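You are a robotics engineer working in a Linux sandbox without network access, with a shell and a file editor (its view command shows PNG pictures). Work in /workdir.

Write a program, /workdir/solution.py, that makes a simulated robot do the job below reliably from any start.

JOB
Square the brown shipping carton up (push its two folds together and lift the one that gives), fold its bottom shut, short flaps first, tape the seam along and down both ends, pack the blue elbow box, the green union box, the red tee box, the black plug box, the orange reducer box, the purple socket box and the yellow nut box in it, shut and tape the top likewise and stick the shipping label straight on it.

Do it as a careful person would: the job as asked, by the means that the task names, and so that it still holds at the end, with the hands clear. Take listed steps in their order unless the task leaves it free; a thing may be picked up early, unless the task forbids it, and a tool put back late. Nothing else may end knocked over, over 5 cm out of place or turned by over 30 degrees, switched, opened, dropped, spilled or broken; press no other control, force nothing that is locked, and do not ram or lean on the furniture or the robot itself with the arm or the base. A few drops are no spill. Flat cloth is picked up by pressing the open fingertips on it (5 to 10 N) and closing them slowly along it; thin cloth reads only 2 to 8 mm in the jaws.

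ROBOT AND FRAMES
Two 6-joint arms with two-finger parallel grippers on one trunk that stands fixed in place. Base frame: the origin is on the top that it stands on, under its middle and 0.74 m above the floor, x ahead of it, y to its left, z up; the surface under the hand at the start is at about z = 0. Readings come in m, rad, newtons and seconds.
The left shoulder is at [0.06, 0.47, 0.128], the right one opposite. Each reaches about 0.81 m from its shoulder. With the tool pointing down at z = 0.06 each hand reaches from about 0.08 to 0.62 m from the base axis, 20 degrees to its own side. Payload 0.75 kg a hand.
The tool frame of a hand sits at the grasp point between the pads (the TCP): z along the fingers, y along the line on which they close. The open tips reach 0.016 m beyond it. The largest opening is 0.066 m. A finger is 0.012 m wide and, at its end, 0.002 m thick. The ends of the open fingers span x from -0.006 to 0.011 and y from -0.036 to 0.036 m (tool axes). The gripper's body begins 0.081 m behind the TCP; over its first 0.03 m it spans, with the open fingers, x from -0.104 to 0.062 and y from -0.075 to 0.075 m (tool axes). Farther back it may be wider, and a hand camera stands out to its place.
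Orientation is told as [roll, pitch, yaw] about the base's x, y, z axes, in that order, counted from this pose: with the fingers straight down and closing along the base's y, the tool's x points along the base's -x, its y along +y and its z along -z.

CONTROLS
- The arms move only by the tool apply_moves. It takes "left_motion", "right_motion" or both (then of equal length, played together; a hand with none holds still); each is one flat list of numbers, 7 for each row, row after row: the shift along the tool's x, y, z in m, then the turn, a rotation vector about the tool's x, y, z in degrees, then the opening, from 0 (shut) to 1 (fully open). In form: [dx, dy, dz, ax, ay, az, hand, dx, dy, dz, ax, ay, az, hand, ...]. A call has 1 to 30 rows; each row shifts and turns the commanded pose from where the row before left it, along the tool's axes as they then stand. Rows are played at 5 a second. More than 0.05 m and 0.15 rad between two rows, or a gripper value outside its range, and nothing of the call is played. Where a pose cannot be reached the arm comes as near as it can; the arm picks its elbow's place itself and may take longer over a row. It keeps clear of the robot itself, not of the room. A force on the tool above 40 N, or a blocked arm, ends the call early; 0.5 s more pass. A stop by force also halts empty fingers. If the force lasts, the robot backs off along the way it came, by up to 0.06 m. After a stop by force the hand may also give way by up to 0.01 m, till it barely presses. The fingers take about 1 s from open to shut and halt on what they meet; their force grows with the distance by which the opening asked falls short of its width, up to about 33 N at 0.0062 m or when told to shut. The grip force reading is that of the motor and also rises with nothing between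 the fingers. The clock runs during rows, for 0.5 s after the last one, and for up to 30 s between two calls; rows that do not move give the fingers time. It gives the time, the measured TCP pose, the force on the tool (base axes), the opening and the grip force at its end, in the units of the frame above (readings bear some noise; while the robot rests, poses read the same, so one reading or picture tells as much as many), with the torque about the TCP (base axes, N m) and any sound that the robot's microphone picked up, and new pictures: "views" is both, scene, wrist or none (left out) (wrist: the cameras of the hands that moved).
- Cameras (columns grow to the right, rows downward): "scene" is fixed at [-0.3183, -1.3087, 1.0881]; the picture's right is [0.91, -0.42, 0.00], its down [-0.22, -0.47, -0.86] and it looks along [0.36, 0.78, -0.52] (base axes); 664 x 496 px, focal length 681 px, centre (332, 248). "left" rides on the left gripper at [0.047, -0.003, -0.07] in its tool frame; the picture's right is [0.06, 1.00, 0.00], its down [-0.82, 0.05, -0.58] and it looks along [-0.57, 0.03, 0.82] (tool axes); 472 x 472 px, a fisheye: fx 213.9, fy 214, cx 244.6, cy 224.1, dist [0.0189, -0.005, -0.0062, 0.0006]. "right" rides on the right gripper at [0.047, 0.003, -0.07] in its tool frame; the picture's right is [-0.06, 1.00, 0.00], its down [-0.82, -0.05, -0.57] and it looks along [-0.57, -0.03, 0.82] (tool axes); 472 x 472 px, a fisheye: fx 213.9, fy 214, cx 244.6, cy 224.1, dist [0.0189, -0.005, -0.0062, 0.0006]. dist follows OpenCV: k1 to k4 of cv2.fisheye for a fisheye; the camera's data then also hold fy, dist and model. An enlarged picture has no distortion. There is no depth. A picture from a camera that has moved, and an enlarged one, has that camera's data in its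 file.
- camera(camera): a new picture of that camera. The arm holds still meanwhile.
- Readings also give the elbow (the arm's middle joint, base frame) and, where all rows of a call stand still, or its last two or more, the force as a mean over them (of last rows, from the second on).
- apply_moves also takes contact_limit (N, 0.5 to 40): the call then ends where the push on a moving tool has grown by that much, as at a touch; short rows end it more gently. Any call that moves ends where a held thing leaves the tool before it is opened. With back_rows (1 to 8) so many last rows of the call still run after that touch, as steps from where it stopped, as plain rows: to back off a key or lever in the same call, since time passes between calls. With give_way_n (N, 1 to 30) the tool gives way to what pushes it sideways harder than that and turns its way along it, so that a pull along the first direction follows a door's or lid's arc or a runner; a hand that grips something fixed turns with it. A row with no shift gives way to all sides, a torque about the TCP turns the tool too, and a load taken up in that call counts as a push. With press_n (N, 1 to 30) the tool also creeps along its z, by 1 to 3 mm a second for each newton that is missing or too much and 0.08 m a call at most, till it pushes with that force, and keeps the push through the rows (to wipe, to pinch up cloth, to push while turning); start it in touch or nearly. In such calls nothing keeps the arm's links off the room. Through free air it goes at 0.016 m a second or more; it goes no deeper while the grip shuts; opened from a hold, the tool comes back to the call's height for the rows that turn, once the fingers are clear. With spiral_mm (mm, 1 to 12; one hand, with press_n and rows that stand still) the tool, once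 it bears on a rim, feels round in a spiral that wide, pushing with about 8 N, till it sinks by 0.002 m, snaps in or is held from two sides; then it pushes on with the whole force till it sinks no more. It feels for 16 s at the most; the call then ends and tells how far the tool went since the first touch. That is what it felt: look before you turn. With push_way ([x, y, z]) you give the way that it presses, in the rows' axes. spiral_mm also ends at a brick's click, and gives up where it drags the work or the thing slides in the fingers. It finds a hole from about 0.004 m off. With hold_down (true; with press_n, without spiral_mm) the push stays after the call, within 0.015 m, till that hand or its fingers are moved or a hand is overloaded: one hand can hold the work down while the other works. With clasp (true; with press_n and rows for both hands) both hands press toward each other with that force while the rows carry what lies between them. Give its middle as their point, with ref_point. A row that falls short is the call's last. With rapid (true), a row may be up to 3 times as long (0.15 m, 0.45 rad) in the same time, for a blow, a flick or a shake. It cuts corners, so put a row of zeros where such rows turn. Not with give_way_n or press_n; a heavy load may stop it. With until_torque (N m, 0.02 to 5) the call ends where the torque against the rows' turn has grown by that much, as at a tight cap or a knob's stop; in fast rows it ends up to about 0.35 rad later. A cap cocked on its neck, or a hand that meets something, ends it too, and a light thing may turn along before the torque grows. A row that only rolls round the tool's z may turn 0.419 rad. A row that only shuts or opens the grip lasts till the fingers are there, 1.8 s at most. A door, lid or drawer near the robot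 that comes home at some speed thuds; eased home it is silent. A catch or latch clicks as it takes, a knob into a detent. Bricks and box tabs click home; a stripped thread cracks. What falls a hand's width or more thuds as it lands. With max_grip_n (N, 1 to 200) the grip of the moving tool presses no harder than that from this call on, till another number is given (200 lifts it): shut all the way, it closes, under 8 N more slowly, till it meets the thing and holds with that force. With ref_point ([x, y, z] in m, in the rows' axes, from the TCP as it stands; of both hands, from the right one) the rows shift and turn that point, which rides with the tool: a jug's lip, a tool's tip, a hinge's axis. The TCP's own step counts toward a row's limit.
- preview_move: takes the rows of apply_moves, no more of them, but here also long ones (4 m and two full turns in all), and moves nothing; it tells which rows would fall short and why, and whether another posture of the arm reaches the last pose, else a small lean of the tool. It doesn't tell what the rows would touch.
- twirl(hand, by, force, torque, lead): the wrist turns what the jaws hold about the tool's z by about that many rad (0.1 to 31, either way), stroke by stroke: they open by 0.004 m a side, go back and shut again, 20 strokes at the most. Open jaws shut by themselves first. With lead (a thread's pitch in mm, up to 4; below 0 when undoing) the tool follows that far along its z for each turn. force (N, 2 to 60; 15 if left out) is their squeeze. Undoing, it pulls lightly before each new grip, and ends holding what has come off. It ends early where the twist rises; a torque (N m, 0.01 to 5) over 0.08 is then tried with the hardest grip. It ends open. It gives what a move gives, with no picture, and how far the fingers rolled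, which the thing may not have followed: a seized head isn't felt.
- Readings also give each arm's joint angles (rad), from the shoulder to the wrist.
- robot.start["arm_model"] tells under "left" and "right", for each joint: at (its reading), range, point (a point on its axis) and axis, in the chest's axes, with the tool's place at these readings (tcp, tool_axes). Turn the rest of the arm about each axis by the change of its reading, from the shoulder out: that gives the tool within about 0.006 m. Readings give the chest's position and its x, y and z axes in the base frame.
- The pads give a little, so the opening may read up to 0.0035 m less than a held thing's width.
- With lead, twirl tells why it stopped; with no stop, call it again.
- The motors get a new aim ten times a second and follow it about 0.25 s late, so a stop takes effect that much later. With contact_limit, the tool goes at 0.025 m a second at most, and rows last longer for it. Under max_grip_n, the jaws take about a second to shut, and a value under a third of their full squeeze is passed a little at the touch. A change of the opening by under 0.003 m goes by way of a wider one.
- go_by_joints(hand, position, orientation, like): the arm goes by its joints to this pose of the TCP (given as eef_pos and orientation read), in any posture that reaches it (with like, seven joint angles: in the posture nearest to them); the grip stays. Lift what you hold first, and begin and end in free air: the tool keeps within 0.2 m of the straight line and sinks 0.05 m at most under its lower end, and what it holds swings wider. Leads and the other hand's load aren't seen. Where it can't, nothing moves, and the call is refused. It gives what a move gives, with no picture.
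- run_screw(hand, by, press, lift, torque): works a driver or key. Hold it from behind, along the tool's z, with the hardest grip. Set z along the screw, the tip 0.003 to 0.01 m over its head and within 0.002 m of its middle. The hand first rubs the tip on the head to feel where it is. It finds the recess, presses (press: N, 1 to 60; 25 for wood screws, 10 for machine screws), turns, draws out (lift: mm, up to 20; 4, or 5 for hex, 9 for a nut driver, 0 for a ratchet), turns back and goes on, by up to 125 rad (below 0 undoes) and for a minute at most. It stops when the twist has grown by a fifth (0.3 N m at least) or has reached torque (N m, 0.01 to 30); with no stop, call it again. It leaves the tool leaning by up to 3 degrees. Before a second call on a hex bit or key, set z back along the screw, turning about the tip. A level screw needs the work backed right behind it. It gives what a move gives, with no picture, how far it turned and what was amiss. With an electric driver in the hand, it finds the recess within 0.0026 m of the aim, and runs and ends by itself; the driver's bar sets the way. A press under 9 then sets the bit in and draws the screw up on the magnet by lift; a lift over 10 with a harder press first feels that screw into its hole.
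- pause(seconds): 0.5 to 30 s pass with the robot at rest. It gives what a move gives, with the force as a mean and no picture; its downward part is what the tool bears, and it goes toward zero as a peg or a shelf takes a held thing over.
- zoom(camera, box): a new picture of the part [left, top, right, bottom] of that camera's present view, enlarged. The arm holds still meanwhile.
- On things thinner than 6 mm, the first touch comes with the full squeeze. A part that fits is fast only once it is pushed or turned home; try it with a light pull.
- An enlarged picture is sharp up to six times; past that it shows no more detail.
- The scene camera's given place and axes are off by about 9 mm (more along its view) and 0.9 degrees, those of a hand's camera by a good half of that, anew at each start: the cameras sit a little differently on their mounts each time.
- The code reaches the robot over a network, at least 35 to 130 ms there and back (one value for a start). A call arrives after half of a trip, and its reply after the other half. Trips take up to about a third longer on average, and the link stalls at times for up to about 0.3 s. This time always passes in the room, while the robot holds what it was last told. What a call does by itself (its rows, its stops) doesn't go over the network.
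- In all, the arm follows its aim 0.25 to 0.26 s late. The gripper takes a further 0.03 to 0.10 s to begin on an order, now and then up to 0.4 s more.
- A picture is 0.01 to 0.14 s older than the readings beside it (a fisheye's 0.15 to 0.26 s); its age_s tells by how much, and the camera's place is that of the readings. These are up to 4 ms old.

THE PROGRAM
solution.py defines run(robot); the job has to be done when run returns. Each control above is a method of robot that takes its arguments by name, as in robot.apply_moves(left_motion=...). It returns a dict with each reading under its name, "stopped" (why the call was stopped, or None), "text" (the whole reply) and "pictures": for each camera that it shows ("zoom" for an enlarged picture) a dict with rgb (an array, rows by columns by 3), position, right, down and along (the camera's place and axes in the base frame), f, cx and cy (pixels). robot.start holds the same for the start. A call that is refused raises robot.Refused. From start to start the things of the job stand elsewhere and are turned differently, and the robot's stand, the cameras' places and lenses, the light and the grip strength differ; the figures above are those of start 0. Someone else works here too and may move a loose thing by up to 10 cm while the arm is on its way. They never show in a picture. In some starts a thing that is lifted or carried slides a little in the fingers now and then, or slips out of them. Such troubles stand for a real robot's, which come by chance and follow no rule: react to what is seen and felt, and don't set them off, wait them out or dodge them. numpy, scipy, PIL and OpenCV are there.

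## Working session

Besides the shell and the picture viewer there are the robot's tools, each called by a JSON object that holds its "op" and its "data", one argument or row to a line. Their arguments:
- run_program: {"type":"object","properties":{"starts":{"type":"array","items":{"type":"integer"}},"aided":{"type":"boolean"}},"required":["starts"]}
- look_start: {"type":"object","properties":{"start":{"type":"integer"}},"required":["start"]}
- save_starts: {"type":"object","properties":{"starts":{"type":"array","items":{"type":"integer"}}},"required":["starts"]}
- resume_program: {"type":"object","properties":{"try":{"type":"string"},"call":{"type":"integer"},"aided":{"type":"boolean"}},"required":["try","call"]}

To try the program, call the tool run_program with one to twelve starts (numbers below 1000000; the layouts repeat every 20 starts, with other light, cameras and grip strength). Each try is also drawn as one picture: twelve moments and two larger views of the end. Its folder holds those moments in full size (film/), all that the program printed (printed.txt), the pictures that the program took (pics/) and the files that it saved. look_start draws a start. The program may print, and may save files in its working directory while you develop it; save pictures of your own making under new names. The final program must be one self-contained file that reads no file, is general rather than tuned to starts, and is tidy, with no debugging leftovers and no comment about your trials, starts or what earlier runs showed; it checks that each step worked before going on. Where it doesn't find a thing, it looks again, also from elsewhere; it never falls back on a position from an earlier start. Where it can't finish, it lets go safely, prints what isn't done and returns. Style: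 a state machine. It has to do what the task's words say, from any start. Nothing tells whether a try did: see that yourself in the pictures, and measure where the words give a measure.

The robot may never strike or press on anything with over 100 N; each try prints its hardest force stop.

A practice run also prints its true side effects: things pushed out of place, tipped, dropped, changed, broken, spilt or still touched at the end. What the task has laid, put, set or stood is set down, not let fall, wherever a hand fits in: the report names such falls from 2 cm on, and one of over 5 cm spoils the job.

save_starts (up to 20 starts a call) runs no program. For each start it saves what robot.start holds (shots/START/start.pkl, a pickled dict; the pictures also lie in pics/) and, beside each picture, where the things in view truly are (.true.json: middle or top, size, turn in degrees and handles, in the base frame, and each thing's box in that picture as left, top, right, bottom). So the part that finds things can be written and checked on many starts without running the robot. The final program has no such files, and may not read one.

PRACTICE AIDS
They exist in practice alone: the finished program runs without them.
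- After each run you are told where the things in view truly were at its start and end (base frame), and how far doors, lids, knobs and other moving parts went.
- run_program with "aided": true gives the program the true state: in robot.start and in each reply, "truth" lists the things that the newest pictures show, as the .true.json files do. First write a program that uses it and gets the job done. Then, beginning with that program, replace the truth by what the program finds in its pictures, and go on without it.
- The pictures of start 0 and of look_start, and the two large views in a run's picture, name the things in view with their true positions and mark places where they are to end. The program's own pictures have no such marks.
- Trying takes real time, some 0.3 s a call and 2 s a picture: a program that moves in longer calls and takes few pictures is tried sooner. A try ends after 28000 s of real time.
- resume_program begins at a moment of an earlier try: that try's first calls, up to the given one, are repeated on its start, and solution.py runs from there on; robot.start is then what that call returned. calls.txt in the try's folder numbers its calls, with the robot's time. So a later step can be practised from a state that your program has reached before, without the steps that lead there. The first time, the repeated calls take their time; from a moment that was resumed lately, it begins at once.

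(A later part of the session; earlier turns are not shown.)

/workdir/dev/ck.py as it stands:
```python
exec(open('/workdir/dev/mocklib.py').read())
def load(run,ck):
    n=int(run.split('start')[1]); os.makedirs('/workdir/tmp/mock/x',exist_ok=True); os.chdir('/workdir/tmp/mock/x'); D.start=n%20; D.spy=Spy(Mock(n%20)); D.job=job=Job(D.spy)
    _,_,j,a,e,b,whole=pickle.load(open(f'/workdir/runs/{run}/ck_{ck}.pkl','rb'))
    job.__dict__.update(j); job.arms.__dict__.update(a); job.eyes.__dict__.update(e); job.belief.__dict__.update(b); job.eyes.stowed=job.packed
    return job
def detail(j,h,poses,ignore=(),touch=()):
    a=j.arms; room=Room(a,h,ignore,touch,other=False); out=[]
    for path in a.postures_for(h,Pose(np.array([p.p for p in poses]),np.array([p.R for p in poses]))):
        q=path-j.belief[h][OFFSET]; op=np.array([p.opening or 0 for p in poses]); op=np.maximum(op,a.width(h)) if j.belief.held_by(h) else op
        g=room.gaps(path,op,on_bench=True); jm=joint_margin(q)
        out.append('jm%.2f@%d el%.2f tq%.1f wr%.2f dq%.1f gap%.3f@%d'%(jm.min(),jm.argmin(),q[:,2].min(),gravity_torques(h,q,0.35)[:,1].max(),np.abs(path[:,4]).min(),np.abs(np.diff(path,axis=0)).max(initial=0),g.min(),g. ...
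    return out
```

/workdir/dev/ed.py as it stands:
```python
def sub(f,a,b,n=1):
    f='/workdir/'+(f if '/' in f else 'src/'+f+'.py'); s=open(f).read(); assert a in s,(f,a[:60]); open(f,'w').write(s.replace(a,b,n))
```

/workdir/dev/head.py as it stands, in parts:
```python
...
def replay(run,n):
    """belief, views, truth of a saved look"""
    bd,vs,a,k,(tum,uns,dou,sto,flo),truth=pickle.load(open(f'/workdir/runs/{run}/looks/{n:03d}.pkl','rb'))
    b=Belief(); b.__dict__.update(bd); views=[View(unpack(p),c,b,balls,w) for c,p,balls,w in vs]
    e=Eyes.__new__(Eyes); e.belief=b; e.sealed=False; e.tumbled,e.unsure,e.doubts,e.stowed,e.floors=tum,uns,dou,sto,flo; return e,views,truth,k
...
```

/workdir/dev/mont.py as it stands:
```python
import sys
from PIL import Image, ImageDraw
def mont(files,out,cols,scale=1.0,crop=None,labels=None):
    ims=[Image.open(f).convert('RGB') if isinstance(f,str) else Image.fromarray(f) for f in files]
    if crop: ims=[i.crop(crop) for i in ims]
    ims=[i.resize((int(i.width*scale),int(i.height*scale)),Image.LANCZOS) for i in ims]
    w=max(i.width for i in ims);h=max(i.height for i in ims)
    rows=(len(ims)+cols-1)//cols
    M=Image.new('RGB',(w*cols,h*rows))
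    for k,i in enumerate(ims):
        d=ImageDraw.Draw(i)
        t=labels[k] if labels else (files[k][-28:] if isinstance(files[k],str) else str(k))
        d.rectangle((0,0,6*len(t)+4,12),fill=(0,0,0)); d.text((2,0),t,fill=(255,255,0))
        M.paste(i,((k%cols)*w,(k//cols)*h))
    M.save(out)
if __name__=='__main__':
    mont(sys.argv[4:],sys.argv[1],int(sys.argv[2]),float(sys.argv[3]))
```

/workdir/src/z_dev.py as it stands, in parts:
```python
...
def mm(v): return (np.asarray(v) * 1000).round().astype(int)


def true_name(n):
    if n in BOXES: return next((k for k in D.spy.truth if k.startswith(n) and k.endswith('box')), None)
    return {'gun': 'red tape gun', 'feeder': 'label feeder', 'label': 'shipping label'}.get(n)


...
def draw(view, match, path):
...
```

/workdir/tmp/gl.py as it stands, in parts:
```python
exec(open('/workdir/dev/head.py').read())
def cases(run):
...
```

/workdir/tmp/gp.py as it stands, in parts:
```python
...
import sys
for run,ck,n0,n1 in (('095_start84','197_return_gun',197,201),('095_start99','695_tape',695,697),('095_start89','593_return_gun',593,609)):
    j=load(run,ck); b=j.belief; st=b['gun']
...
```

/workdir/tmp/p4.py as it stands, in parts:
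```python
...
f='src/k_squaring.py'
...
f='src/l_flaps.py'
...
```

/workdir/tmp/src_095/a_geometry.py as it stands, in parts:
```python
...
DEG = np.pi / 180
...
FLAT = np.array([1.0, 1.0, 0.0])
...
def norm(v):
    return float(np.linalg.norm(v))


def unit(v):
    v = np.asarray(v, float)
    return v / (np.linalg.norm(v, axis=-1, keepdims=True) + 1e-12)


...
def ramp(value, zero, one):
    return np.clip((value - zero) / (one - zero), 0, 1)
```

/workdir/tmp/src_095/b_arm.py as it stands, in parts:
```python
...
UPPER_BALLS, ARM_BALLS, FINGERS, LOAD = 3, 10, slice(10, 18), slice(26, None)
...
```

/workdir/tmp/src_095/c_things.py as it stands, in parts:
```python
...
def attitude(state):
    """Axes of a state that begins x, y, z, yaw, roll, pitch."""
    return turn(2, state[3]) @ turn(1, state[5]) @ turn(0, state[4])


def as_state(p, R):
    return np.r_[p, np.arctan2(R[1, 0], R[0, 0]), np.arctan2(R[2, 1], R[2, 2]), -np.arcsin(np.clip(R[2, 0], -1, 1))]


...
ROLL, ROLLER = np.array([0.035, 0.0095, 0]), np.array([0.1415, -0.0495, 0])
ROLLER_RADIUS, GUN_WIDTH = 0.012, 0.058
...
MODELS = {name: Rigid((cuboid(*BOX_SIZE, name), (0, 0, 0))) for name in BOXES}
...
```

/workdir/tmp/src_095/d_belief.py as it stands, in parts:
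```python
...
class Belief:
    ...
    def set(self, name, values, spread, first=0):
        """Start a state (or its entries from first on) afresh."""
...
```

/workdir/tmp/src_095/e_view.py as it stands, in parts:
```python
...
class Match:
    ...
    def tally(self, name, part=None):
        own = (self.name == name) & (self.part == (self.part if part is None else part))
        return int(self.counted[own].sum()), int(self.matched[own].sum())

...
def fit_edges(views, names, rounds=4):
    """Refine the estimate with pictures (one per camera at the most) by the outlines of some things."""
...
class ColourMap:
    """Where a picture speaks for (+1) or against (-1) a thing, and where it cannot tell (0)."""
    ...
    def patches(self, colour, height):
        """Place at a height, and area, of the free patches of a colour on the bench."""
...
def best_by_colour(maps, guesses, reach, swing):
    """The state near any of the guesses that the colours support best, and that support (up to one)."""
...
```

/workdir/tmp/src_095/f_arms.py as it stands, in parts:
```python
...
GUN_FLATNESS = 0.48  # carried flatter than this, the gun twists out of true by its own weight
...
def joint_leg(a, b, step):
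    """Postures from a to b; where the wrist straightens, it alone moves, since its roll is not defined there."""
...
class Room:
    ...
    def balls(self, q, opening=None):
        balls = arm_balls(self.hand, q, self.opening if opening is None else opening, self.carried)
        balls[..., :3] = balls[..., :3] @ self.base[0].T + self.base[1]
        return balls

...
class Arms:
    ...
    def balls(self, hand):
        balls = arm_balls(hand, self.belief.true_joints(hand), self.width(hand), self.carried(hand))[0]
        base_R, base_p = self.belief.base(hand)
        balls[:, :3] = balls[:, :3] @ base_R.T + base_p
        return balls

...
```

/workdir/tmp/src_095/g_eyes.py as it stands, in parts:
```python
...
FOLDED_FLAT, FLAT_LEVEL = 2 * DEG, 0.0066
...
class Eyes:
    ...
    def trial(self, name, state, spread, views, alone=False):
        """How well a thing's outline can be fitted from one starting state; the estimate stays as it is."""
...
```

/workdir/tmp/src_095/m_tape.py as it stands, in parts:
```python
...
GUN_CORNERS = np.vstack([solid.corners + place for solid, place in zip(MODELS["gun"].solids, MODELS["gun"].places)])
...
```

```bash
cd /workdir && grep -n "def attitude" -A6 src/*.py | cut -d- -f3- | head -20; grep -n "def as_state" -A6 src/*.py | cut -d- -f3-; grep -n "def ramp" -A4 src/*.py| cut -d- -f3-; grep -n "def cast" -A22 src/*.py | cut -d- -f3-; sed -n 1,25p src/e_view.py; sed -n 177,188p src/c_things.py; sed -n 205,243p src/e_view.py; grep -n "def frame" -A5 src/a_geometry.py;  grep -n "def heading" -A4 src/a_geometry.py
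```

```text
src/c_things.py:48:def attitude(state):
    """Axes of a state that begins x, y, z, yaw, roll, pitch."""
    return turn(2, state[3]) @ turn(1, state[5]) @ turn(0, state[4])


def as_state(p, R):
    return np.r_[p, np.arctan2(R[1, 0], R[0, 0]), np.arctan2(R[2, 1], R[2, 2]), -np.arcsin(np.clip(R[2, 0], -1, 1))]
src/c_things.py:53:def as_state(p, R):
    return np.r_[p, np.arctan2(R[1, 0], R[0, 0]), np.arctan2(R[2, 1], R[2, 2]), -np.arcsin(np.clip(R[2, 0], -1, 1))]


class Rigid:
    """Solids fixed to one another; the state is x, y, z, yaw, roll, pitch."""

src/a_geometry.py:111:def ramp(value, zero, one):
    return np.clip((value - zero) / (one - zero), 0, 1)


src/e_view.py:115:def cast(origin, rays, solids):
    """Distance, index and normal of the first of the placed solids that each ray meets."""
    depth, index, normal = np.full(len(rays), np.inf), np.full(len(rays), -1), np.zeros((len(rays), 3))
    for i, (solid, R, p) in enumerate(solids):
        away = p - origin
        reach, dist = norm(solid.half), norm(away)
        near = np.flatnonzero(rays @ away > (np.sqrt(dist ** 2 - reach ** 2) if dist > reach else -dist))
        if len(near):
            t, face = solid.hit(-away @ R, rays[near] @ R)
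            nearer = t < depth[near]
            k = near[nearer]
            depth[k], index[k], normal[k] = t[nearer], i, solid.normals[face[nearer]] @ R.T
    return depth, index, normal


def behind_balls(origin, points, balls):
    """Which points are hidden from the origin by any of the balls (x, y, z, radius)."""
    if not len(balls):
        return np.zeros(len(points), bool)
    sight, away = points - origin, balls[:, :3] - origin
    dist = np.linalg.norm(sight, axis=1, keepdims=True)
    along = np.clip(sight / dist @ away.T, 0, dist)
    return ((away ** 2).sum(axis=1) - along ** 2 < balls[:, 3] ** 2).any(axis=1)
# ---------------------------------------------------------------- pictures

# hue and its tolerance (degrees), least and greatest saturation, least and greatest brightness
COLOURS = {"card": (33, 8, 0.24, 0.8, 0.05, 1.3), "tape": (30, 10, 0.5, 1.1, 0.15, 1.6),
           "blue": (218, 16, 0.4, 1.1, 0.25, 1.6), "green": (138, 25, 0.32, 1.1, 0.15, 1.6),
           "red": (0, 9, 0.42, 1.1, 0.2, 1.6), "orange": (19.5, 7, 0.5, 1.1, 0.3, 1.6),
           "purple": (261, 18, 0.32, 1.1, 0.2, 1.6), "yellow": (47, 8, 0.5, 1.1, 0.3, 1.6),
           "black": (0, 999, -1, 0.4, -1, 0.42), "slate": (0, 999, -1, 0.55, -1, 0.5),
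           "paper": (0, 999, -1, 0.2, 0.75, 9), "print": (0, 999, -1, 0.3, 0.45, 9),
           "grey": (0, 999, -1, 0.4, -1, 0.95)}
NEAREST = 0.036  # a camera shows nothing sharply that is nearer


def likeness(rgb, colour, rim=False):
    """From 0 to 1: how well white-balanced pixels fit a named colour (paler, on a thin or glossy rim)."""
    hue, tolerance, dull, vivid, dark, bright = COLOURS[colour]
    if rim and colour in (*BOXES, "tape"):
        tolerance, dull, bright = tolerance + 5, dull * 0.45, bright + 0.12
    h, s, v = np.moveaxis(cv2.cvtColor(np.ascontiguousarray(rgb), cv2.COLOR_RGB2HSV), 2, 0)
    fit = ramp(np.abs(wrap(h - hue, 360)), tolerance + 3, tolerance - 3)
    fit *= ramp(s, dull - 0.05, dull + 0.05) * ramp(s, vivid + 0.05, vivid - 0.05)
    return fit * ramp(v, dark - 0.04, dark + 0.04) * ramp(v, bright + 0.06, bright - 0.06)


def robot_likeness(rgb):


def fixture(centre, size, lean=0.0):
    return cuboid(*size, ""), turn(1, lean), np.array(centre, float)


POLE = [fixture((-0.082, 0, 0.36), (0.042, 0.042, 0.68), -0.273), fixture((0, 0, 0.045), (0.09, 0.09, 0.09))]
ARM_BASE = {h: [fixture(SHOULDER[h] - 0.043 * Z, (0.1, 0.1, 0.17)), fixture(SHOULDER[h] - 0.11 * Z, (0.19, 0.19, 0.036)),
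                fixture(SHOULDER[h] - [0.14, 0, 0.088], (0.14, 0.11, 0.08))] for h in HANDS}
FIXTURES = POLE + ARM_BASE["left"] + ARM_BASE["right"]


    def search(self, window):
        """Offsets and strengths of the best few edges across each point, and whether it is hidden."""
        offsets = np.arange(-window - 4, window + 4.1, 0.5)
        rgb = self.view.sample(self.pixel[:, None] + self.normal[:, None] * offsets[:, None])
        own = np.zeros(rgb.shape[:2])
        for colour in np.unique(self.colour):
            own[self.colour == colour] = likeness(rgb[self.colour == colour], colour, rim=True)
        dark = robot_likeness(rgb)
        dark[np.isin(self.colour, ("black", "slate")) | np.isin(self.behind, ("black", "slate"))] = 0
        step = np.linalg.norm(np.diff(np.log(rgb + 0.15), axis=1), axis=2)
        step = step[:, :-1] + step[:, 1:]
        middle, before, after = step[:, 7:-7], step[:, 6:-8], step[:, 8:-6]
        inside = np.maximum(own[:, 2:-14], own[:, 5:-11])
        outside = np.minimum(own[:, 14:-2], own[:, 16:])
        fitting = np.where(self.alike[:, None], 0.6 * np.maximum(own[:, 14:-2], own[:, 16:]), 1 - outside)
        suiting = inside * fitting * (1 - np.minimum(dark[:, 14:-2], dark[:, 16:]))
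        centre = len(offsets) // 2
        hidden = dark[:, centre - 6:centre + 9].mean(axis=1) > 0.35
        if "gun" in self.view.belief.holder:
            glare = (self.name == "gun") & (self.part == 0) & (self.dist < 0.14)
            hidden |= glare & (rgb[:, centre - 8:centre - 2].min(axis=(1, 2)) > 0.4)
        black = (self.name == "black") & ~self.alike
        if black.any():
            suiting[black], hidden[black] = self.black_edges(rgb[black], inside[black], self.colour[black] == "print")
        strength = ramp(middle, 0.025, 0.16) * suiting * (middle > before) * (middle >= after)
        strength *= 0.6 + 0.4 * ramp(middle, 0, 0.6)
        exact = offsets[8:-8] + 0.25 * (after - before) / np.maximum(2 * middle - before - after, 1e-6)
        best = np.argsort(-strength, axis=1)[:, :self.PEAKS]
        return np.take_along_axis(exact, best, 1), np.take_along_axis(strength, best, 1), hidden

    @staticmethod
    def black_edges(rgb, inside, on_print):
        """Gloss can make the black box grey, so its edges are told by which side is brighter. Against dark it has none."""
        level, grey, centre = np.log(rgb.mean(axis=2) + 0.15), likeness(rgb, "grey"), rgb.shape[1] // 2
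        rise = level[:, 10:-6] - level[:, 6:-10]
        suiting = np.where(on_print[:, None], ramp(-rise, 0.03, 0.15) * inside * np.maximum(grey[:, 10:-6], grey[:, 12:-4]),
                           ramp(rise, 0.03, 0.15) * np.maximum(grey[:, 4:-12], grey[:, 6:-10]))
        dim = rgb[:, centre:centre + 9].max(axis=(1, 2)) < 0.5
        return suiting, ~on_print & dim & (grey[:, centre - 4:centre].min(axis=1) > 0.5)
89:def frame(z, y):
90-    """Tool axes with the fingers along z, closing as nearly as possible along y."""
91-    z = unit(z)
92-    y = unit(y - z * (y @ z))
93-    return np.column_stack([cross(y, z), y, z])
94-
96:def heading(azimuth, pitch=0.0):
97-    """Unit vector of an azimuth and a downward pitch, both in degrees."""
98-    a, p = azimuth * DEG, pitch * DEG
99-    return np.array([np.cos(a) * np.cos(p), np.sin(a) * np.cos(p), -np.sin(p)])
100-
```

```bash
cd /workdir && cat > tmp/p164.py <<'EOF'
import sys; sys.path.insert(0,'dev')
from ed import sub
sub('f_arms','''    def route(self, start, goal, rng):
        """Corners''','''    def hazard(self, path):
        """The gun is best carried by a short way, low over the bench, and hanging: held nose up it can topple in the pads."""
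        load = self.balls(np.vstack([joint_leg(a, b, 0.1) for a, b in zip(path, path[1:])]))[:, LOAD, :3]
        _, y, z = load.mean(axis=1).T
        nose, flatness = unit(load[:, 1] - load[:, 0])[:, 2], np.abs(unit(load[:, -1] - load[:, -2])[:, 2])
        return (1 + 4 * z + 4 * ramp(y, -0.48, -0.62) + ramp(nose, -0.3, 0.4) * (1 + 10 * ramp(flatness, 0.25, 0.5))).sum()

    def route(self, start, goal, rng):
        path = self.any_route(start, goal, rng)
        if path is None or not self.has_gun:
            return path
        return min([path] + [self.any_route(start, goal, rng) or path for _ in range(14)], key=self.hazard)

    def any_route(self, start, goal, rng):
        """Corners''')
sub('m_tape','GUN_WAYS = [(abs(turned) / 45 + abs(swivel) / 400, turned','GUN_WAYS = [(abs(turned) / 45 + 0.15 * (swivel == 0), turned')
EOF
python3 tmp/p164.py; python3 tmp/gpath.py 0 v | cut -c1-170 & python3 tmp/gpath.py 1 >tmp/o1.txt; wait; cat tmp/o1.txt
```

```text
start61 247_tape  n 68 up 1.00 flatup0.40 z0.41/0.30 y-0.45 x0.50/0.34 2.2s [-0.4  0.3  2.   0.5  1.9  2.1] [ 0.5 -0.2  2.  -0.5 -0.8  0.5]
start65 265_tape  n 68 up 0.99 flatup0.46 z0.45/0.37 y-0.41 x0.54/0.36 3.1s [-0.2  0.4  1.9  0.5  1.9  2.1] [ 0.5  0.1  1.7 -0.6 -0.8  0.7]
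start66 248_tape  n 67 up 0.98 flatup0.42 z0.45/0.32 y-0.41 x0.55/0.37 1.4s [ 0.6  0.4  1.8 -0.5  2.1 -2.1] [ 0.5 -0.   1.8 -0.5 -0.8  0.6]
start66 610_retur n 38 up-0.01 flatup0.00 z0.35/0.23 y-0.39 x0.45/0.32 0.7s [ 1.2  0.   1.8  0.6 -0.8 -0.7] [-0.3  0.1  2.3 -2.3 -1.6 -0.8]
start67 282_retur n 52 up-0.54 flatup0.00 z0.49/0.35 y-0.49 x0.50/0.38 2.2s [ 0.5  0.1  1.7 -0.7 -0.8  0.8] [ 0.7  0.2  1.9 -1.2  2.   2.5]
start68 266_retur n 41 up-0.35 flatup0.00 z0.42/0.31 y-0.43 x0.48/0.31 1.5s [ 1.2  0.   1.6  0.6 -0.5 -0.6] [-0.3  0.2  1.8  1.5  1.6 -2. ]
start70 267_retur n 65 up 0.95 flatup0.41 z0.52/0.38 y-0.47 x0.53/0.32 2.5s [ 1.2 -0.1  1.7  0.6 -0.5 -0.7] [ 0.5  0.3  1.9 -0.5  2.  -2.2]
start71 250_retur n 52 up-0.72 flatup0.00 z0.48/0.39 y-0.49 x0.50/0.33 3.7s [ 1.2 -0.   1.6  0.9 -0.6 -1. ] [ 0.4  0.3  1.6 -1.3  1.9  2.4]
start72 1039_retu n 68 up 1.00 flatup0.36 z0.38/0.28 y-0.40 x0.39/0.31 2.3s [ 1.2  0.   1.8  0.6 -0.6 -0.6] [-0.3  0.2  2.1  0.5  1.8  2.1]
start72 308_retur n 66 up 1.00 flatup0.39 z0.42/0.30 y-0.40 x0.38/0.30 1.8s [ 1.2  0.   1.6  0.6 -0.5 -0.7] [-0.2  0.3  2.   0.4  1.9  2.1]
start72 669_retur n 67 up 0.99 flatup0.42 z0.42/0.30 y-0.40 x0.42/0.32 2.3s [ 1.2  0.   1.6  0.6 -0.6 -0.6] [-0.2  0.3  2.   0.4  1.9  2.1]
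start73 303_retur n 56 up-0.26 flatup0.00 z0.43/0.35 y-0.51 x0.57/0.44 3.2s [ 0.4  0.1  1.7 -0.7 -0.8  0.8] [-0.   0.3  1.8  1.6  1.4 -2.1]
start73 691_retur n 36 up-0.49 flatup0.00 z0.34/0.28 y-0.31 x0.51/0.30 1.1s [ 1.2  0.   1.8  0.7 -0.7 -0.7] [-0.   0.2  1.7  1.5  1.4 -1.9]
start74 375_retur n 32 up-0.77 flatup0.00 z0.42/0.33 y-0.41 x0.44/0.33 0.8s [ 1.2 -0.   1.5  1.3 -0.3 -1.3] [-0.4 -0.3  2.3  1.2  1.8 -2.5]
start74 714_retur n 33 up-0.60 flatup0.00 z0.40/0.33 y-0.41 x0.44/0.34 1.6s [ 1.2  0.1  1.8  0.6 -0.6 -0.6] [-0.4 -0.2  2.3  1.2  1.8 -2.6]
start76 666_retur n 73 up 1.00 flatup0.37 z0.52/0.33 y-0.39 x0.36/0.24 2.2s [ 1.2  0.2  1.7  0.4 -0.7 -0.4] [-0.1  0.3  1.9  0.4  1.9  2.1]
start77 591_retur n 40 up-0.75 flatup0.00 z0.39/0.33 y-0.43 x0.45/0.32 2.3s [ 1.3  0.   1.8  0.7 -0.8 -0.7] [-0.5 -0.1  2.2  1.2  1.9 -2.7]
start72 304_retur n 68 up 0.99 flatup0.39 z0.46/0.32 y-0.40 x0.36/0.24 2.4s [ 1.2  0.   1.6  0.5 -0.5 -0.5] [-0.2  0.3  2.   0.4  1.9  2.1]
start80 303_retur n 35 up 0.10 flatup0.00 z0.42/0.32 y-0.39 x0.50/0.30 0.3s [ 1.2 -0.1  1.7  0.5 -0.4 -0.5] [-0.3  0.2  2.2 -2.2 -1.6 -0.7]
start82 281_retur n 64 up 0.99 flatup0.42 z0.42/0.30 y-0.43 x0.39/0.30 2.0s [ 1.2 -0.   1.7  0.7 -0.5 -0.7] [-0.3  0.3  2.   0.4  1.9  2.1]
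start83 264_retur n 36 up-0.75 flatup0.00 z0.41/0.33 y-0.45 x0.48/0.30 1.1s [ 1.2 -0.1  1.7  0.9 -0.5 -0.9] [-0.4  0.2  1.7  1.3  1.8 -2. ]
start84 197_retur n 32 up-0.79 flatup0.00 z0.42/0.33 y-0.47 x0.42/0.30 1.2s [ 1.2 -0.2  1.8  0.9 -0.4 -0.9] [-0.5 -0.1  2.1  1.2  1.8 -2.1]
start86 553_retur n 34 up 0.11 flatup0.00 z0.37/0.30 y-0.39 x0.47/0.33 0.9s [ 1.2  0.   1.8  0.8 -0.8 -0.8] [-0.3  0.1  2.2 -2.3 -1.7 -0.8]
start87 557_retur n 54 up-0.84 flatup0.00 z0.51/0.39 y-0.40 x0.44/0.23 3.5s [ 1.3  0.   1.8  0.8 -0.8 -0.8] [ 0.7  0.2  1.9 -1.2  1.9  2.5]
start89 593_retur n 37 up-0.75 flatup0.00 z0.36/0.31 y-0.45 x0.44/0.33 1.2s [ 1.2  0.   1.8  0.8 -0.7 -0.8] [-0.5 -0.1  2.1  1.1  1.9 -2.6]
start92 554_retur n 65 up 0.98 flatup0.43 z0.42/0.29 y-0.41 x0.40/0.33 1.9s [ 1.2  0.   1.7  0.8 -0.7 -0.8] [-0.3  0.3  2.   0.5  1.9  2.1]
start95 595_retur n 55 up-0.80 flatup0.00 z0.39/0.33 y-0.50 x0.50/0.30 3.1s [ 1.3  0.   1.8  0.9 -0.8 -0.9] [ 0.4  0.2  1.8 -1.3  1.7  2.4]
start98 593_retur n 40 up-0.66 flatup0.00 z0.38/0.30 y-0.44 x0.48/0.33 1.7s [ 1.2  0.1  1.7  0.7 -0.8 -0.7] [-0.3  0.3  1.7  1.3  1.8 -2. ]
28 mean [51.5   0.07  0.16  0.42  0.32 -0.43  0.46  0.32  1.93] 
 max [73.    1.    0.46  0.52  0.39 -0.31  0.57  0.44  3.72] 
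 min [32.   -0.84  0.    0.34  0.23 -0.51  0.36  0.23  0.27]
28 mean [58.46  0.37  0.24  0.45  0.35 -0.43  0.52  0.36  2.59] 
 max [73.    1.    0.48  0.6   0.45 -0.35  0.6   0.5   4.31] 
 min [24.   -0.81  0.    0.32  0.24 -0.52  0.39  0.28  0.09]
```

```bash
cd /workdir && cat > tmp/p165.py <<'EOF'
import sys; sys.path.insert(0,'dev')
from ed import sub
sub('f_arms','''            flatness = np.abs(unit(centres[:, -1] - centres[:, -2])[:, 2])
            least.append(0.022 + 0.15 * (GUN_FLATNESS - flatness))
''','''            nose, flatness = gun_slopes(centres[:, LOAD])
            least.append(0.022 + 0.15 * (GUN_FLATNESS - 0.14 * ramp(nose, 0.05, 0.5) - flatness))
''')
sub('f_arms','''        _, y, z = load.mean(axis=1).T
        nose, flatness = unit(load[:, 1] - load[:, 0])[:, 2], np.abs(unit(load[:, -1] - load[:, -2])[:, 2])
''','''        (_, y, z), (nose, flatness) = load.mean(axis=1).T, gun_slopes(load)
''')
sub('f_arms','''class Room:
''','''def gun_slopes(centres):
    """From the balls round the gun: how far its nose points up, and how flat it lies (each up to one)."""
    return unit(centres[:, 1] - centres[:, 0])[:, 2], np.abs(unit(centres[:, -1] - centres[:, -2])[:, 2])


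class Room:
''')
sub('f_arms','ramp(flatness, 0.25, 0.5)','ramp(flatness, 0.2, 0.5)')
sub('f_arms','''        path = self.any_route(start, goal, rng)
        if path is None or not self.has_gun:
            return path
        return min([path] + [self.any_route(start, goal, rng) or path for _ in range(14)], key=self.hazard)
''','''        paths = []
        while len(paths) < (10 if self.has_gun else 1) and paths.count(None) < 3:
            paths.append(self.any_route(start, goal, rng))
        return min(filter(None, paths), key=self.hazard, default=None) if self.has_gun else paths[0]
''')
# a fallen gun
sub('c_things','''THINGS = (''','''GUN_CORNERS = np.vstack([solid.corners + place for solid, place in zip(MODELS["gun"].solids, MODELS["gun"].places)])
THINGS = (''')
sub('m_tape','''GUN_CORNERS = np.vstack([solid.corners + place for solid, place in zip(MODELS["gun"].solids, MODELS["gun"].places)])
''','')
sub('e_view','if -0.05 < p[0] < 0.68 and abs(p[1]) < 0.62]','if -0.05 < p[0] < 0.68 + beyond and abs(p[1]) < 0.62 + beyond]')
sub('e_view','def patches(self, colour, height):','def patches(self, colour, height, beyond=0.0):')
sub('g_eyes','''FOLDED_FLAT, FLAT''','''ANY_WAY_UP = np.array([0.008, 0.008, 0.006, 8 * DEG, 10 * DEG, 8 * DEG])
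FOLDED_FLAT, FLAT''')
sub('g_eyes','''            turns = itertools.product(range(0, 360, 40), (0, 180)) if name in self.tumbled else [(-35, 0), (0, 0), (35, 0)]
            states = [np.array([0, 0, GUN_WIDTH / 2, yaw * DEG, roll * DEG, 0]) for yaw, roll in turns]
''','''            turns = range(0, 360, 40) if name in self.tumbled else (-35, 0, 35)
            states = [np.array([0, 0, GUN_WIDTH / 2, yaw * DEG, 0, 0]) for yaw in turns]
''')
sub('g_eyes','''        if name not in THINGS:
            return False
''','''        if name not in THINGS:
            return False
        if name == "gun" and self.gun_fallen:
            return self.seek_fallen_gun(views)
''')
sub('g_eyes','self.stowed, self.floors, self.sealed = [], (0,), False','self.stowed, self.floors, self.sealed, self.gun_fallen = [], (0,), False, False')
sub('g_eyes','''    def seek_held(''','''    def seek_fallen_gun(self, views):
        """A gun that has fallen may lie on either side, stand on edge or lean on something."""
        starts = []
        for view in views:
            colours, found = ColourMap(view, "gun"), []
            reds = [p for p, _ in colours.patches("red", 0.05, 0.2)]
            rolls = [p for p, area in colours.patches("tape", 0.05, 0.1)
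                     if 0.0015 < area < 0.02 and any(norm(p - red) < 0.1 for red in reds)]
            for p, pitch, roll in itertools.product(rolls[:2], (0, -20, 22, 44), range(0, 360, 30)):
                axes = [attitude(np.array([0, 0, 0, yaw, roll, pitch]) * DEG) for yaw in range(0, 360, 40)]
                height = -((GUN_CORNERS - ROLL) @ axes[0][2]).min()
                middle = view.p + (p - view.p) * (height - view.p[2]) / (0.05 - view.p[2])
                found.append(best_by_colour([colours], [as_state(middle - G @ ROLL, G) for G in axes], 0.025, 20 * DEG))
            starts += [state for state, support, _ in sorted(found, key=lambda f: -f[1] * f[2])[:5] if support > 0.35]
        trials = [self.trial("gun", self.trial("gun", state, ANY_WAY_UP, views).state, ANY_WAY_UP, views) for state in starts]
        best = max((trial for trial in trials if trial.good), key=lambda trial: trial.score, default=None)
        if best:
            self.belief.set("gun", best.state, ANY_WAY_UP)
        return bool(best)

    def seek_held(''')
EOF
python3 tmp/p165.py; cat > tmp/fg.py <<'EOF'
exec(open('/workdir/dev/head.py').read())
ims=[]
for run,n in (('095_start89',614),('095_start89',618),('095_start99',704),('095_start99',707),('095_start99',710),('095_start84',209)):
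    e,views,truth,k=replay(run,n); e.gun_fallen=True; t=time.process_time()
    ok=e.seek_fallen_gun(views); b=e.belief; t=time.process_time()-t
    m=fit_edges(views,['gun']); T=truth.get('red tape gun',{})
    print(run,n,ok,'%.1fs'%t,m.tally('gun'),mm(b['gun'][:3]),(b['gun'][3:]/DEG).round(),{k:T.get(k) for k in('centre','yaw','tilt','n')})
    draw([v for v in views if v.camera=='right'][0],m,f'/workdir/tmp/fg{len(ims)}.jpg'); ims.append(1)
EOF
(python3 tmp/gpath.py 0 v | cut -c1-100 | grep -v "flatup0.00" > tmp/o1.txt) & python3 tmp/fg.py; wait; cat tmp/o1.txt; python3 dev/mont.py tmp/m1.png 3 0.9 tmp/fg[0-5].jpg
```

```text
095_start89 614 True 4.9s (130, 85) [ 380 -298   84] [ 80. -87.  48.] {'centre': [0.37, -0.294, 0.087], 'yaw': 79.0, 'tilt': 90, 'n': 611}
095_start89 618 True 5.1s (127, 97) [ 377 -298   87] [ 78. -89.  49.] {'centre': [0.37, -0.294, 0.087], 'yaw': 79.0, 'tilt': 90, 'n': 611}
095_start99 704 True 3.9s (45, 37) [ 596 -300   85] [114. -90.  40.] {'centre': [0.459, -0.355, 0.182], 'yaw': 74.0, 'tilt': 69, 'n': 696}
095_start99 707 True 2.7s (95, 68) [ 599 -303   84] [112. -82.  46.] {'centre': [0.459, -0.355, 0.182], 'yaw': 74.0, 'tilt': 69, 'n': 696}
095_start99 710 True 2.7s (87, 63) [ 598 -301   84] [112. -84.  46.] {'centre': [0.459, -0.355, 0.182], 'yaw': 74.0, 'tilt': 69, 'n': 696}
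095_start84 209 False 0.1s (88, 0) [ 397 -527   30] [  1. -65. -21.] {'centre': [0.406, -0.196, 0.337], 'yaw': -54.0, 'tilt': 66, 'n': 200}
start61 247_tape  n 65 up 0.96 flatup0.34 z0.42/0.30 y-0.46 x0.55/0.34 3.0s [-0.4  0.3  2.   0.5  1.
start65 265_tape  n 69 up 0.98 flatup0.40 z0.49/0.37 y-0.47 x0.54/0.35 3.5s [-0.2  0.4  1.9  0.4  2.
start66 248_tape  n 68 up 0.99 flatup0.30 z0.43/0.32 y-0.45 x0.57/0.37 1.5s [ 0.5  0.4  1.8 -0.5  2.
start70 267_retur n 77 up 0.97 flatup0.27 z0.55/0.39 y-0.46 x0.46/0.32 3.5s [ 1.2 -0.1  1.7  0.6 -0.
start72 1039_retu n 66 up 0.99 flatup0.34 z0.37/0.29 y-0.40 x0.42/0.32 2.6s [ 1.2  0.   1.8  0.6 -0.
start72 308_retur n 71 up 0.98 flatup0.23 z0.42/0.30 y-0.40 x0.36/0.30 2.0s [ 1.2  0.   1.6  0.6 -0.
start72 669_retur n 64 up 1.00 flatup0.37 z0.42/0.33 y-0.40 x0.38/0.32 1.7s [ 1.2  0.   1.6  0.6 -0.
start76 666_retur n 72 up 0.96 flatup0.35 z0.37/0.28 y-0.40 x0.46/0.32 2.0s [ 1.2  0.2  1.7  0.4 -0.
start72 304_retur n 66 up 1.00 flatup0.37 z0.42/0.35 y-0.40 x0.39/0.31 1.9s [ 1.2  0.   1.6  0.5 -0.
start82 281_retur n 63 up 0.98 flatup0.33 z0.42/0.30 y-0.43 x0.36/0.30 2.0s [ 1.2 -0.   1.7  0.7 -0.
start92 554_retur n 69 up 1.00 flatup0.39 z0.44/0.36 y-0.41 x0.39/0.27 2.2s [ 1.2  0.1  1.7  0.8 -0.
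28 mean [50.89  0.03  0.13  0.42  0.33 -0.42  0.46  0.32  1.65] 
 max [77.    1.    0.4   0.55  0.4  -0.31  0.57  0.43  3.5 ] 
 min [29.   -0.89  0.    0.34  0.23 -0.5   0.36  0.23  0.22]
```

View /workdir/tmp/m1.png

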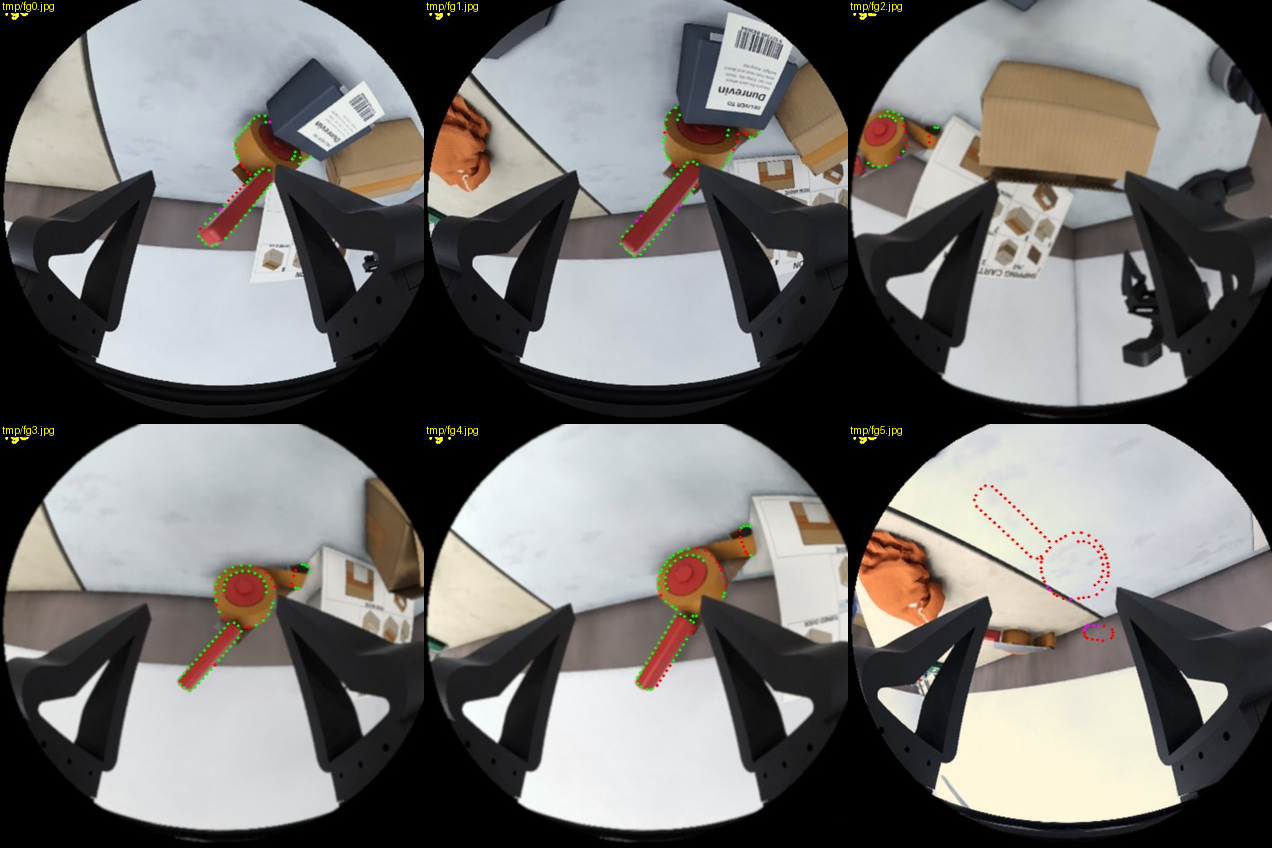

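```bash
cd /workdir; wc -l src/*.py; cat src/y_job.py
```

```text
   114 src/a_geometry.py
   118 src/b_arm.py
   189 src/c_things.py
   170 src/d_belief.py
   407 src/e_view.py
   450 src/f_arms.py
   273 src/g_eyes.py
   204 src/h_handwork.py
    83 src/i_survey.py
   234 src/j_boxes.py
   271 src/k_squaring.py
   220 src/l_flaps.py
   231 src/m_tape.py
   145 src/n_turning.py
    86 src/o_packing.py
   118 src/p_label.py
   231 src/y_job.py
   199 src/z_dev.py
  3743 total
# ---------------------------------------------------------------- the job

class Job(Labelling):
    """A state machine: each state does one step, checks it, and names the next state."""

    TRIES = 5
    ROUNDS = collections.defaultdict(lambda: 8, fold=24, recover=60)

    def __init__(self, robot):
        super().__init__(robot)
        self.state = self.resumed = "survey"
        self.failures, self.rounds, self.jams = (collections.Counter() for _ in range(3))
        self.side, self.taped, self.dropped = "bottom", set(), set()
        self.packed, self.goal_place = self.eyes.stowed, WORK_PLACE
        self.gun_home = self.gun_left_at = None
        self.cramped, self.edge_hop = False, 0.011
        self.open_steps = ["square the carton", "fold the bottom", "tape the bottom", "pack the boxes",
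                           "fold the top", "tape the top", "stick the label on straight and flat"]

    def tick_off(self, step):
        if step in self.open_steps:
            self.open_steps.remove(step)

    def do_survey(self):
        self.survey()
        return "make_room"

    def do_make_room(self):
        self.goal_place = self.choose_place(("fold", "tape"), False)
        self.make_room()
        return "square"

    def do_square(self):
        if self.belief["carton"][SKEW] < SQUARE_ENOUGH * DEG:
            self.square()
        return "stand_up"

    def do_stand_up(self):
        if abs(self.belief["carton"][4]) > 10 * DEG:
            self.suit_lying_carton()
            self.stand_up()
        self.tick_off("square the carton")
        return "fold"

    def do_fold(self):
        if self.folded():
            self.tick_off(f"fold the {self.side}")
            self.suit_carton_to("tape")
            return "take_gun"
        self.suit_carton_to("fold", "tape")
        self.fold_next()
        return "fold"

    def do_take_gun(self):
        self.pick_gun()
        return "tape"

    def do_tape(self):
        if "gun" not in self.belief.holder:
            return "take_gun"
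        self.tape()
        self.taped.add(self.side)
        return "return_gun"

    def do_return_gun(self):
        if "gun" not in self.belief.holder:
            self.pick_gun()
        self.put_gun_back()
        if not self.gun_is_home() and self.rounds[self.task()] < 3:
            return "return_gun"
        return "check_tape" if self.side in self.taped else "fold"

    def do_check_tape(self):
        if self.tape_holds():
            self.tick_off(f"tape the {self.side}")
        elif self.failures[self.task()] < 2:
            self.taped.discard(self.side)
            self.eyes.sealed = False
            raise Trouble("the tape has gaps", then="fold")
        return "turn_over" if self.side == "bottom" else "take_label"

    def do_turn_over(self):
        if not self.upright():
            self.suit_carton_to("turn")
            self.goal_place = self.choose_place(("fold", "tape", "pack"), True, (1, -1))
            self.carry_carton(self.goal_place, (1, -1))
            return "turn_over"
        self.side, self.eyes.sealed = "top", False
        self.eyes.floors = (0, CARTON_FLOOR, CARTON_FLOOR + BOX_SIZE[2])
        return "splay"

    def do_splay(self):
        self.suit_carton_to("fold", "tape", "pack")
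        self.bend_long(-85, SPLAYED, hold=10)
        if self.folds()[0].max() > -30:
            raise Trouble("the long flaps do not stay open")
        self.rest("right")
        return "pack"

    def do_pack(self):
        name = next((name for name in BOXES if name not in self.packed), None)
        if name is None:
            self.tick_off("pack the boxes")
            self.belief.absent.update(BOXES)
            return "fold"
        if not self.in_carton(name):
            self.pack_box(name)
        if self.in_carton(name):
            self.packed.append(name)
        return "pack"

    def do_reopen(self):
        """The left hand has found no way into the carton: see to its flaps and its place anew."""
        if self.belief.held_by("left"):
            self.park_box(self.belief.held_by("left"), self.carton_plots())
        self.expect_flaps(SPLAYED, SPLAYED, 0, doubt=10)
        self.inspect("carton")
        self.suit_carton_to("pack", "fold")
        return "splay"

    def do_take_label(self):
        self.pick_label()
        return "stick_label"

    def do_stick_label(self):
        if "label" in self.belief.holder:
            self.stick_label()
        return "smooth_label"

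    def do_smooth_label(self):
        if "label" in self.eyes.unsure:
            self.inspect("label")
        self.smooth_label()
        askew, lifted = self.label_faults()
        if lifted > 0.005 and self.rounds[self.task()] < 3:
            return "smooth_label"
        if askew < 8 and lifted < 0.008:
            self.tick_off("stick the label on straight and flat")
        return "finish"

    def do_finish(self):
        self.rest(*HANDS)
        return "done"

    def do_recover(self):
        """Get the hands clear after trouble, and doubt what they may have pushed."""
        if "carton" in self.belief:
            self.belief.loosen("carton", carton_noise(0.005, 3))
            self.eyes.unsure.add("carton")
        for h in HANDS:
            if not self.belief.held_by(h) and self.arms.width(h) > self.arms.opening[h] + 0.0015:
                self.arms.grip(**{h: min(FULL_OPENING, self.arms.width(h) + 0.015)})
        for h in HANDS:
            if Room(self.arms, h).gaps(self.arms.posture(h))[0] < 0.03:
                self.withdraw(h)
        return self.resumed

    def do_give_up(self):
        """Lay down what the hands hold, and take them away."""
        for hand in HANDS:
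            with contextlib.suppress(Trouble, self.robot.Refused):
                if self.belief.held_by(hand) == "gun":
                    self.put_gun_back()
                elif self.belief.held_by(hand) in BOXES:
                    self.park_box(self.belief.held_by(hand), self.carton_plots())
            with contextlib.suppress(Trouble, self.robot.Refused):
                if self.belief.held_by(hand):
                    self.lay_down(self.belief.held_by(hand), hand)
        for hand in HANDS:
            with contextlib.suppress(Trouble, self.robot.Refused):
                self.rest(hand)
        return "done"

    def task(self):
        return self.state, self.side, len(self.packed)

    def lose(self, name):
        """A thing has fallen; it may lie anywhere, any way up."""
        self.belief.let_go(name, JUST_FOUND)
        self.belief[name][2] = min(self.belief[name][2], 0.03)
        self.dropped.add(name)
        self.eyes.unsure.add(name)
        self.eyes.tumbled.add(name)

    def after(self, trouble):
        """The state that follows trouble."""
        print(f"{self.state}: {trouble}")
        if isinstance(trouble, Slipped):
            self.lose(trouble.name)
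        if self.state == "recover":
            return self.resumed
        self.cramped = isinstance(trouble, NoWay) and self.state in ("fold", "splay", "tape")
        self.failures[self.task()] += 1
        if not isinstance(trouble, (NoWay, Slipped)):
            self.arms.shun_postures()
        tries = self.TRIES * (2 if self.state == "fold" else 1)
        self.resumed = self.retry_from(trouble) if self.failures[self.task()] < tries else "give_up"
        return "recover"

    def retry_from(self, trouble):
        no_way = isinstance(trouble, NoWay)
        if self.state == "tape" and "gun" in self.belief.holder:
            return "return_gun"
        if self.state == "square" and no_way and self.belief["carton"][SKEW] < STILL_FLAT * DEG:
            return "make_room"
        if self.state == "pack" and no_way and self.belief.held_by("left"):
            return "reopen"
        return getattr(trouble, "then", None) or self.state

    def step(self):
        self.rounds[self.task()] += 1
        if self.rounds[self.task()] > self.ROUNDS[self.state]:
            self.state = "give_up"
        try:
            if "carton" in self.eyes.unsure and self.state not in ("survey", "recover", "return_gun", "give_up"):
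                self.inspect("carton", [h for h in HANDS if not self.belief.held_by(h)], self.eyes.doubts)
            following = getattr(self, "do_" + self.state)()
            if self.state != "recover":
                self.arms.shunned.clear()
            self.state = following
        except (Trouble, self.robot.Refused, np.linalg.LinAlgError) as trouble:
            self.state = self.after(trouble)

    def run(self):
        while self.state != "done":
            self.step()
        print("Not done: " + ", ".join(self.open_steps) if self.open_steps else "The carton is packed, sealed and labelled.")


def run(robot):
    Job(robot).run()
```

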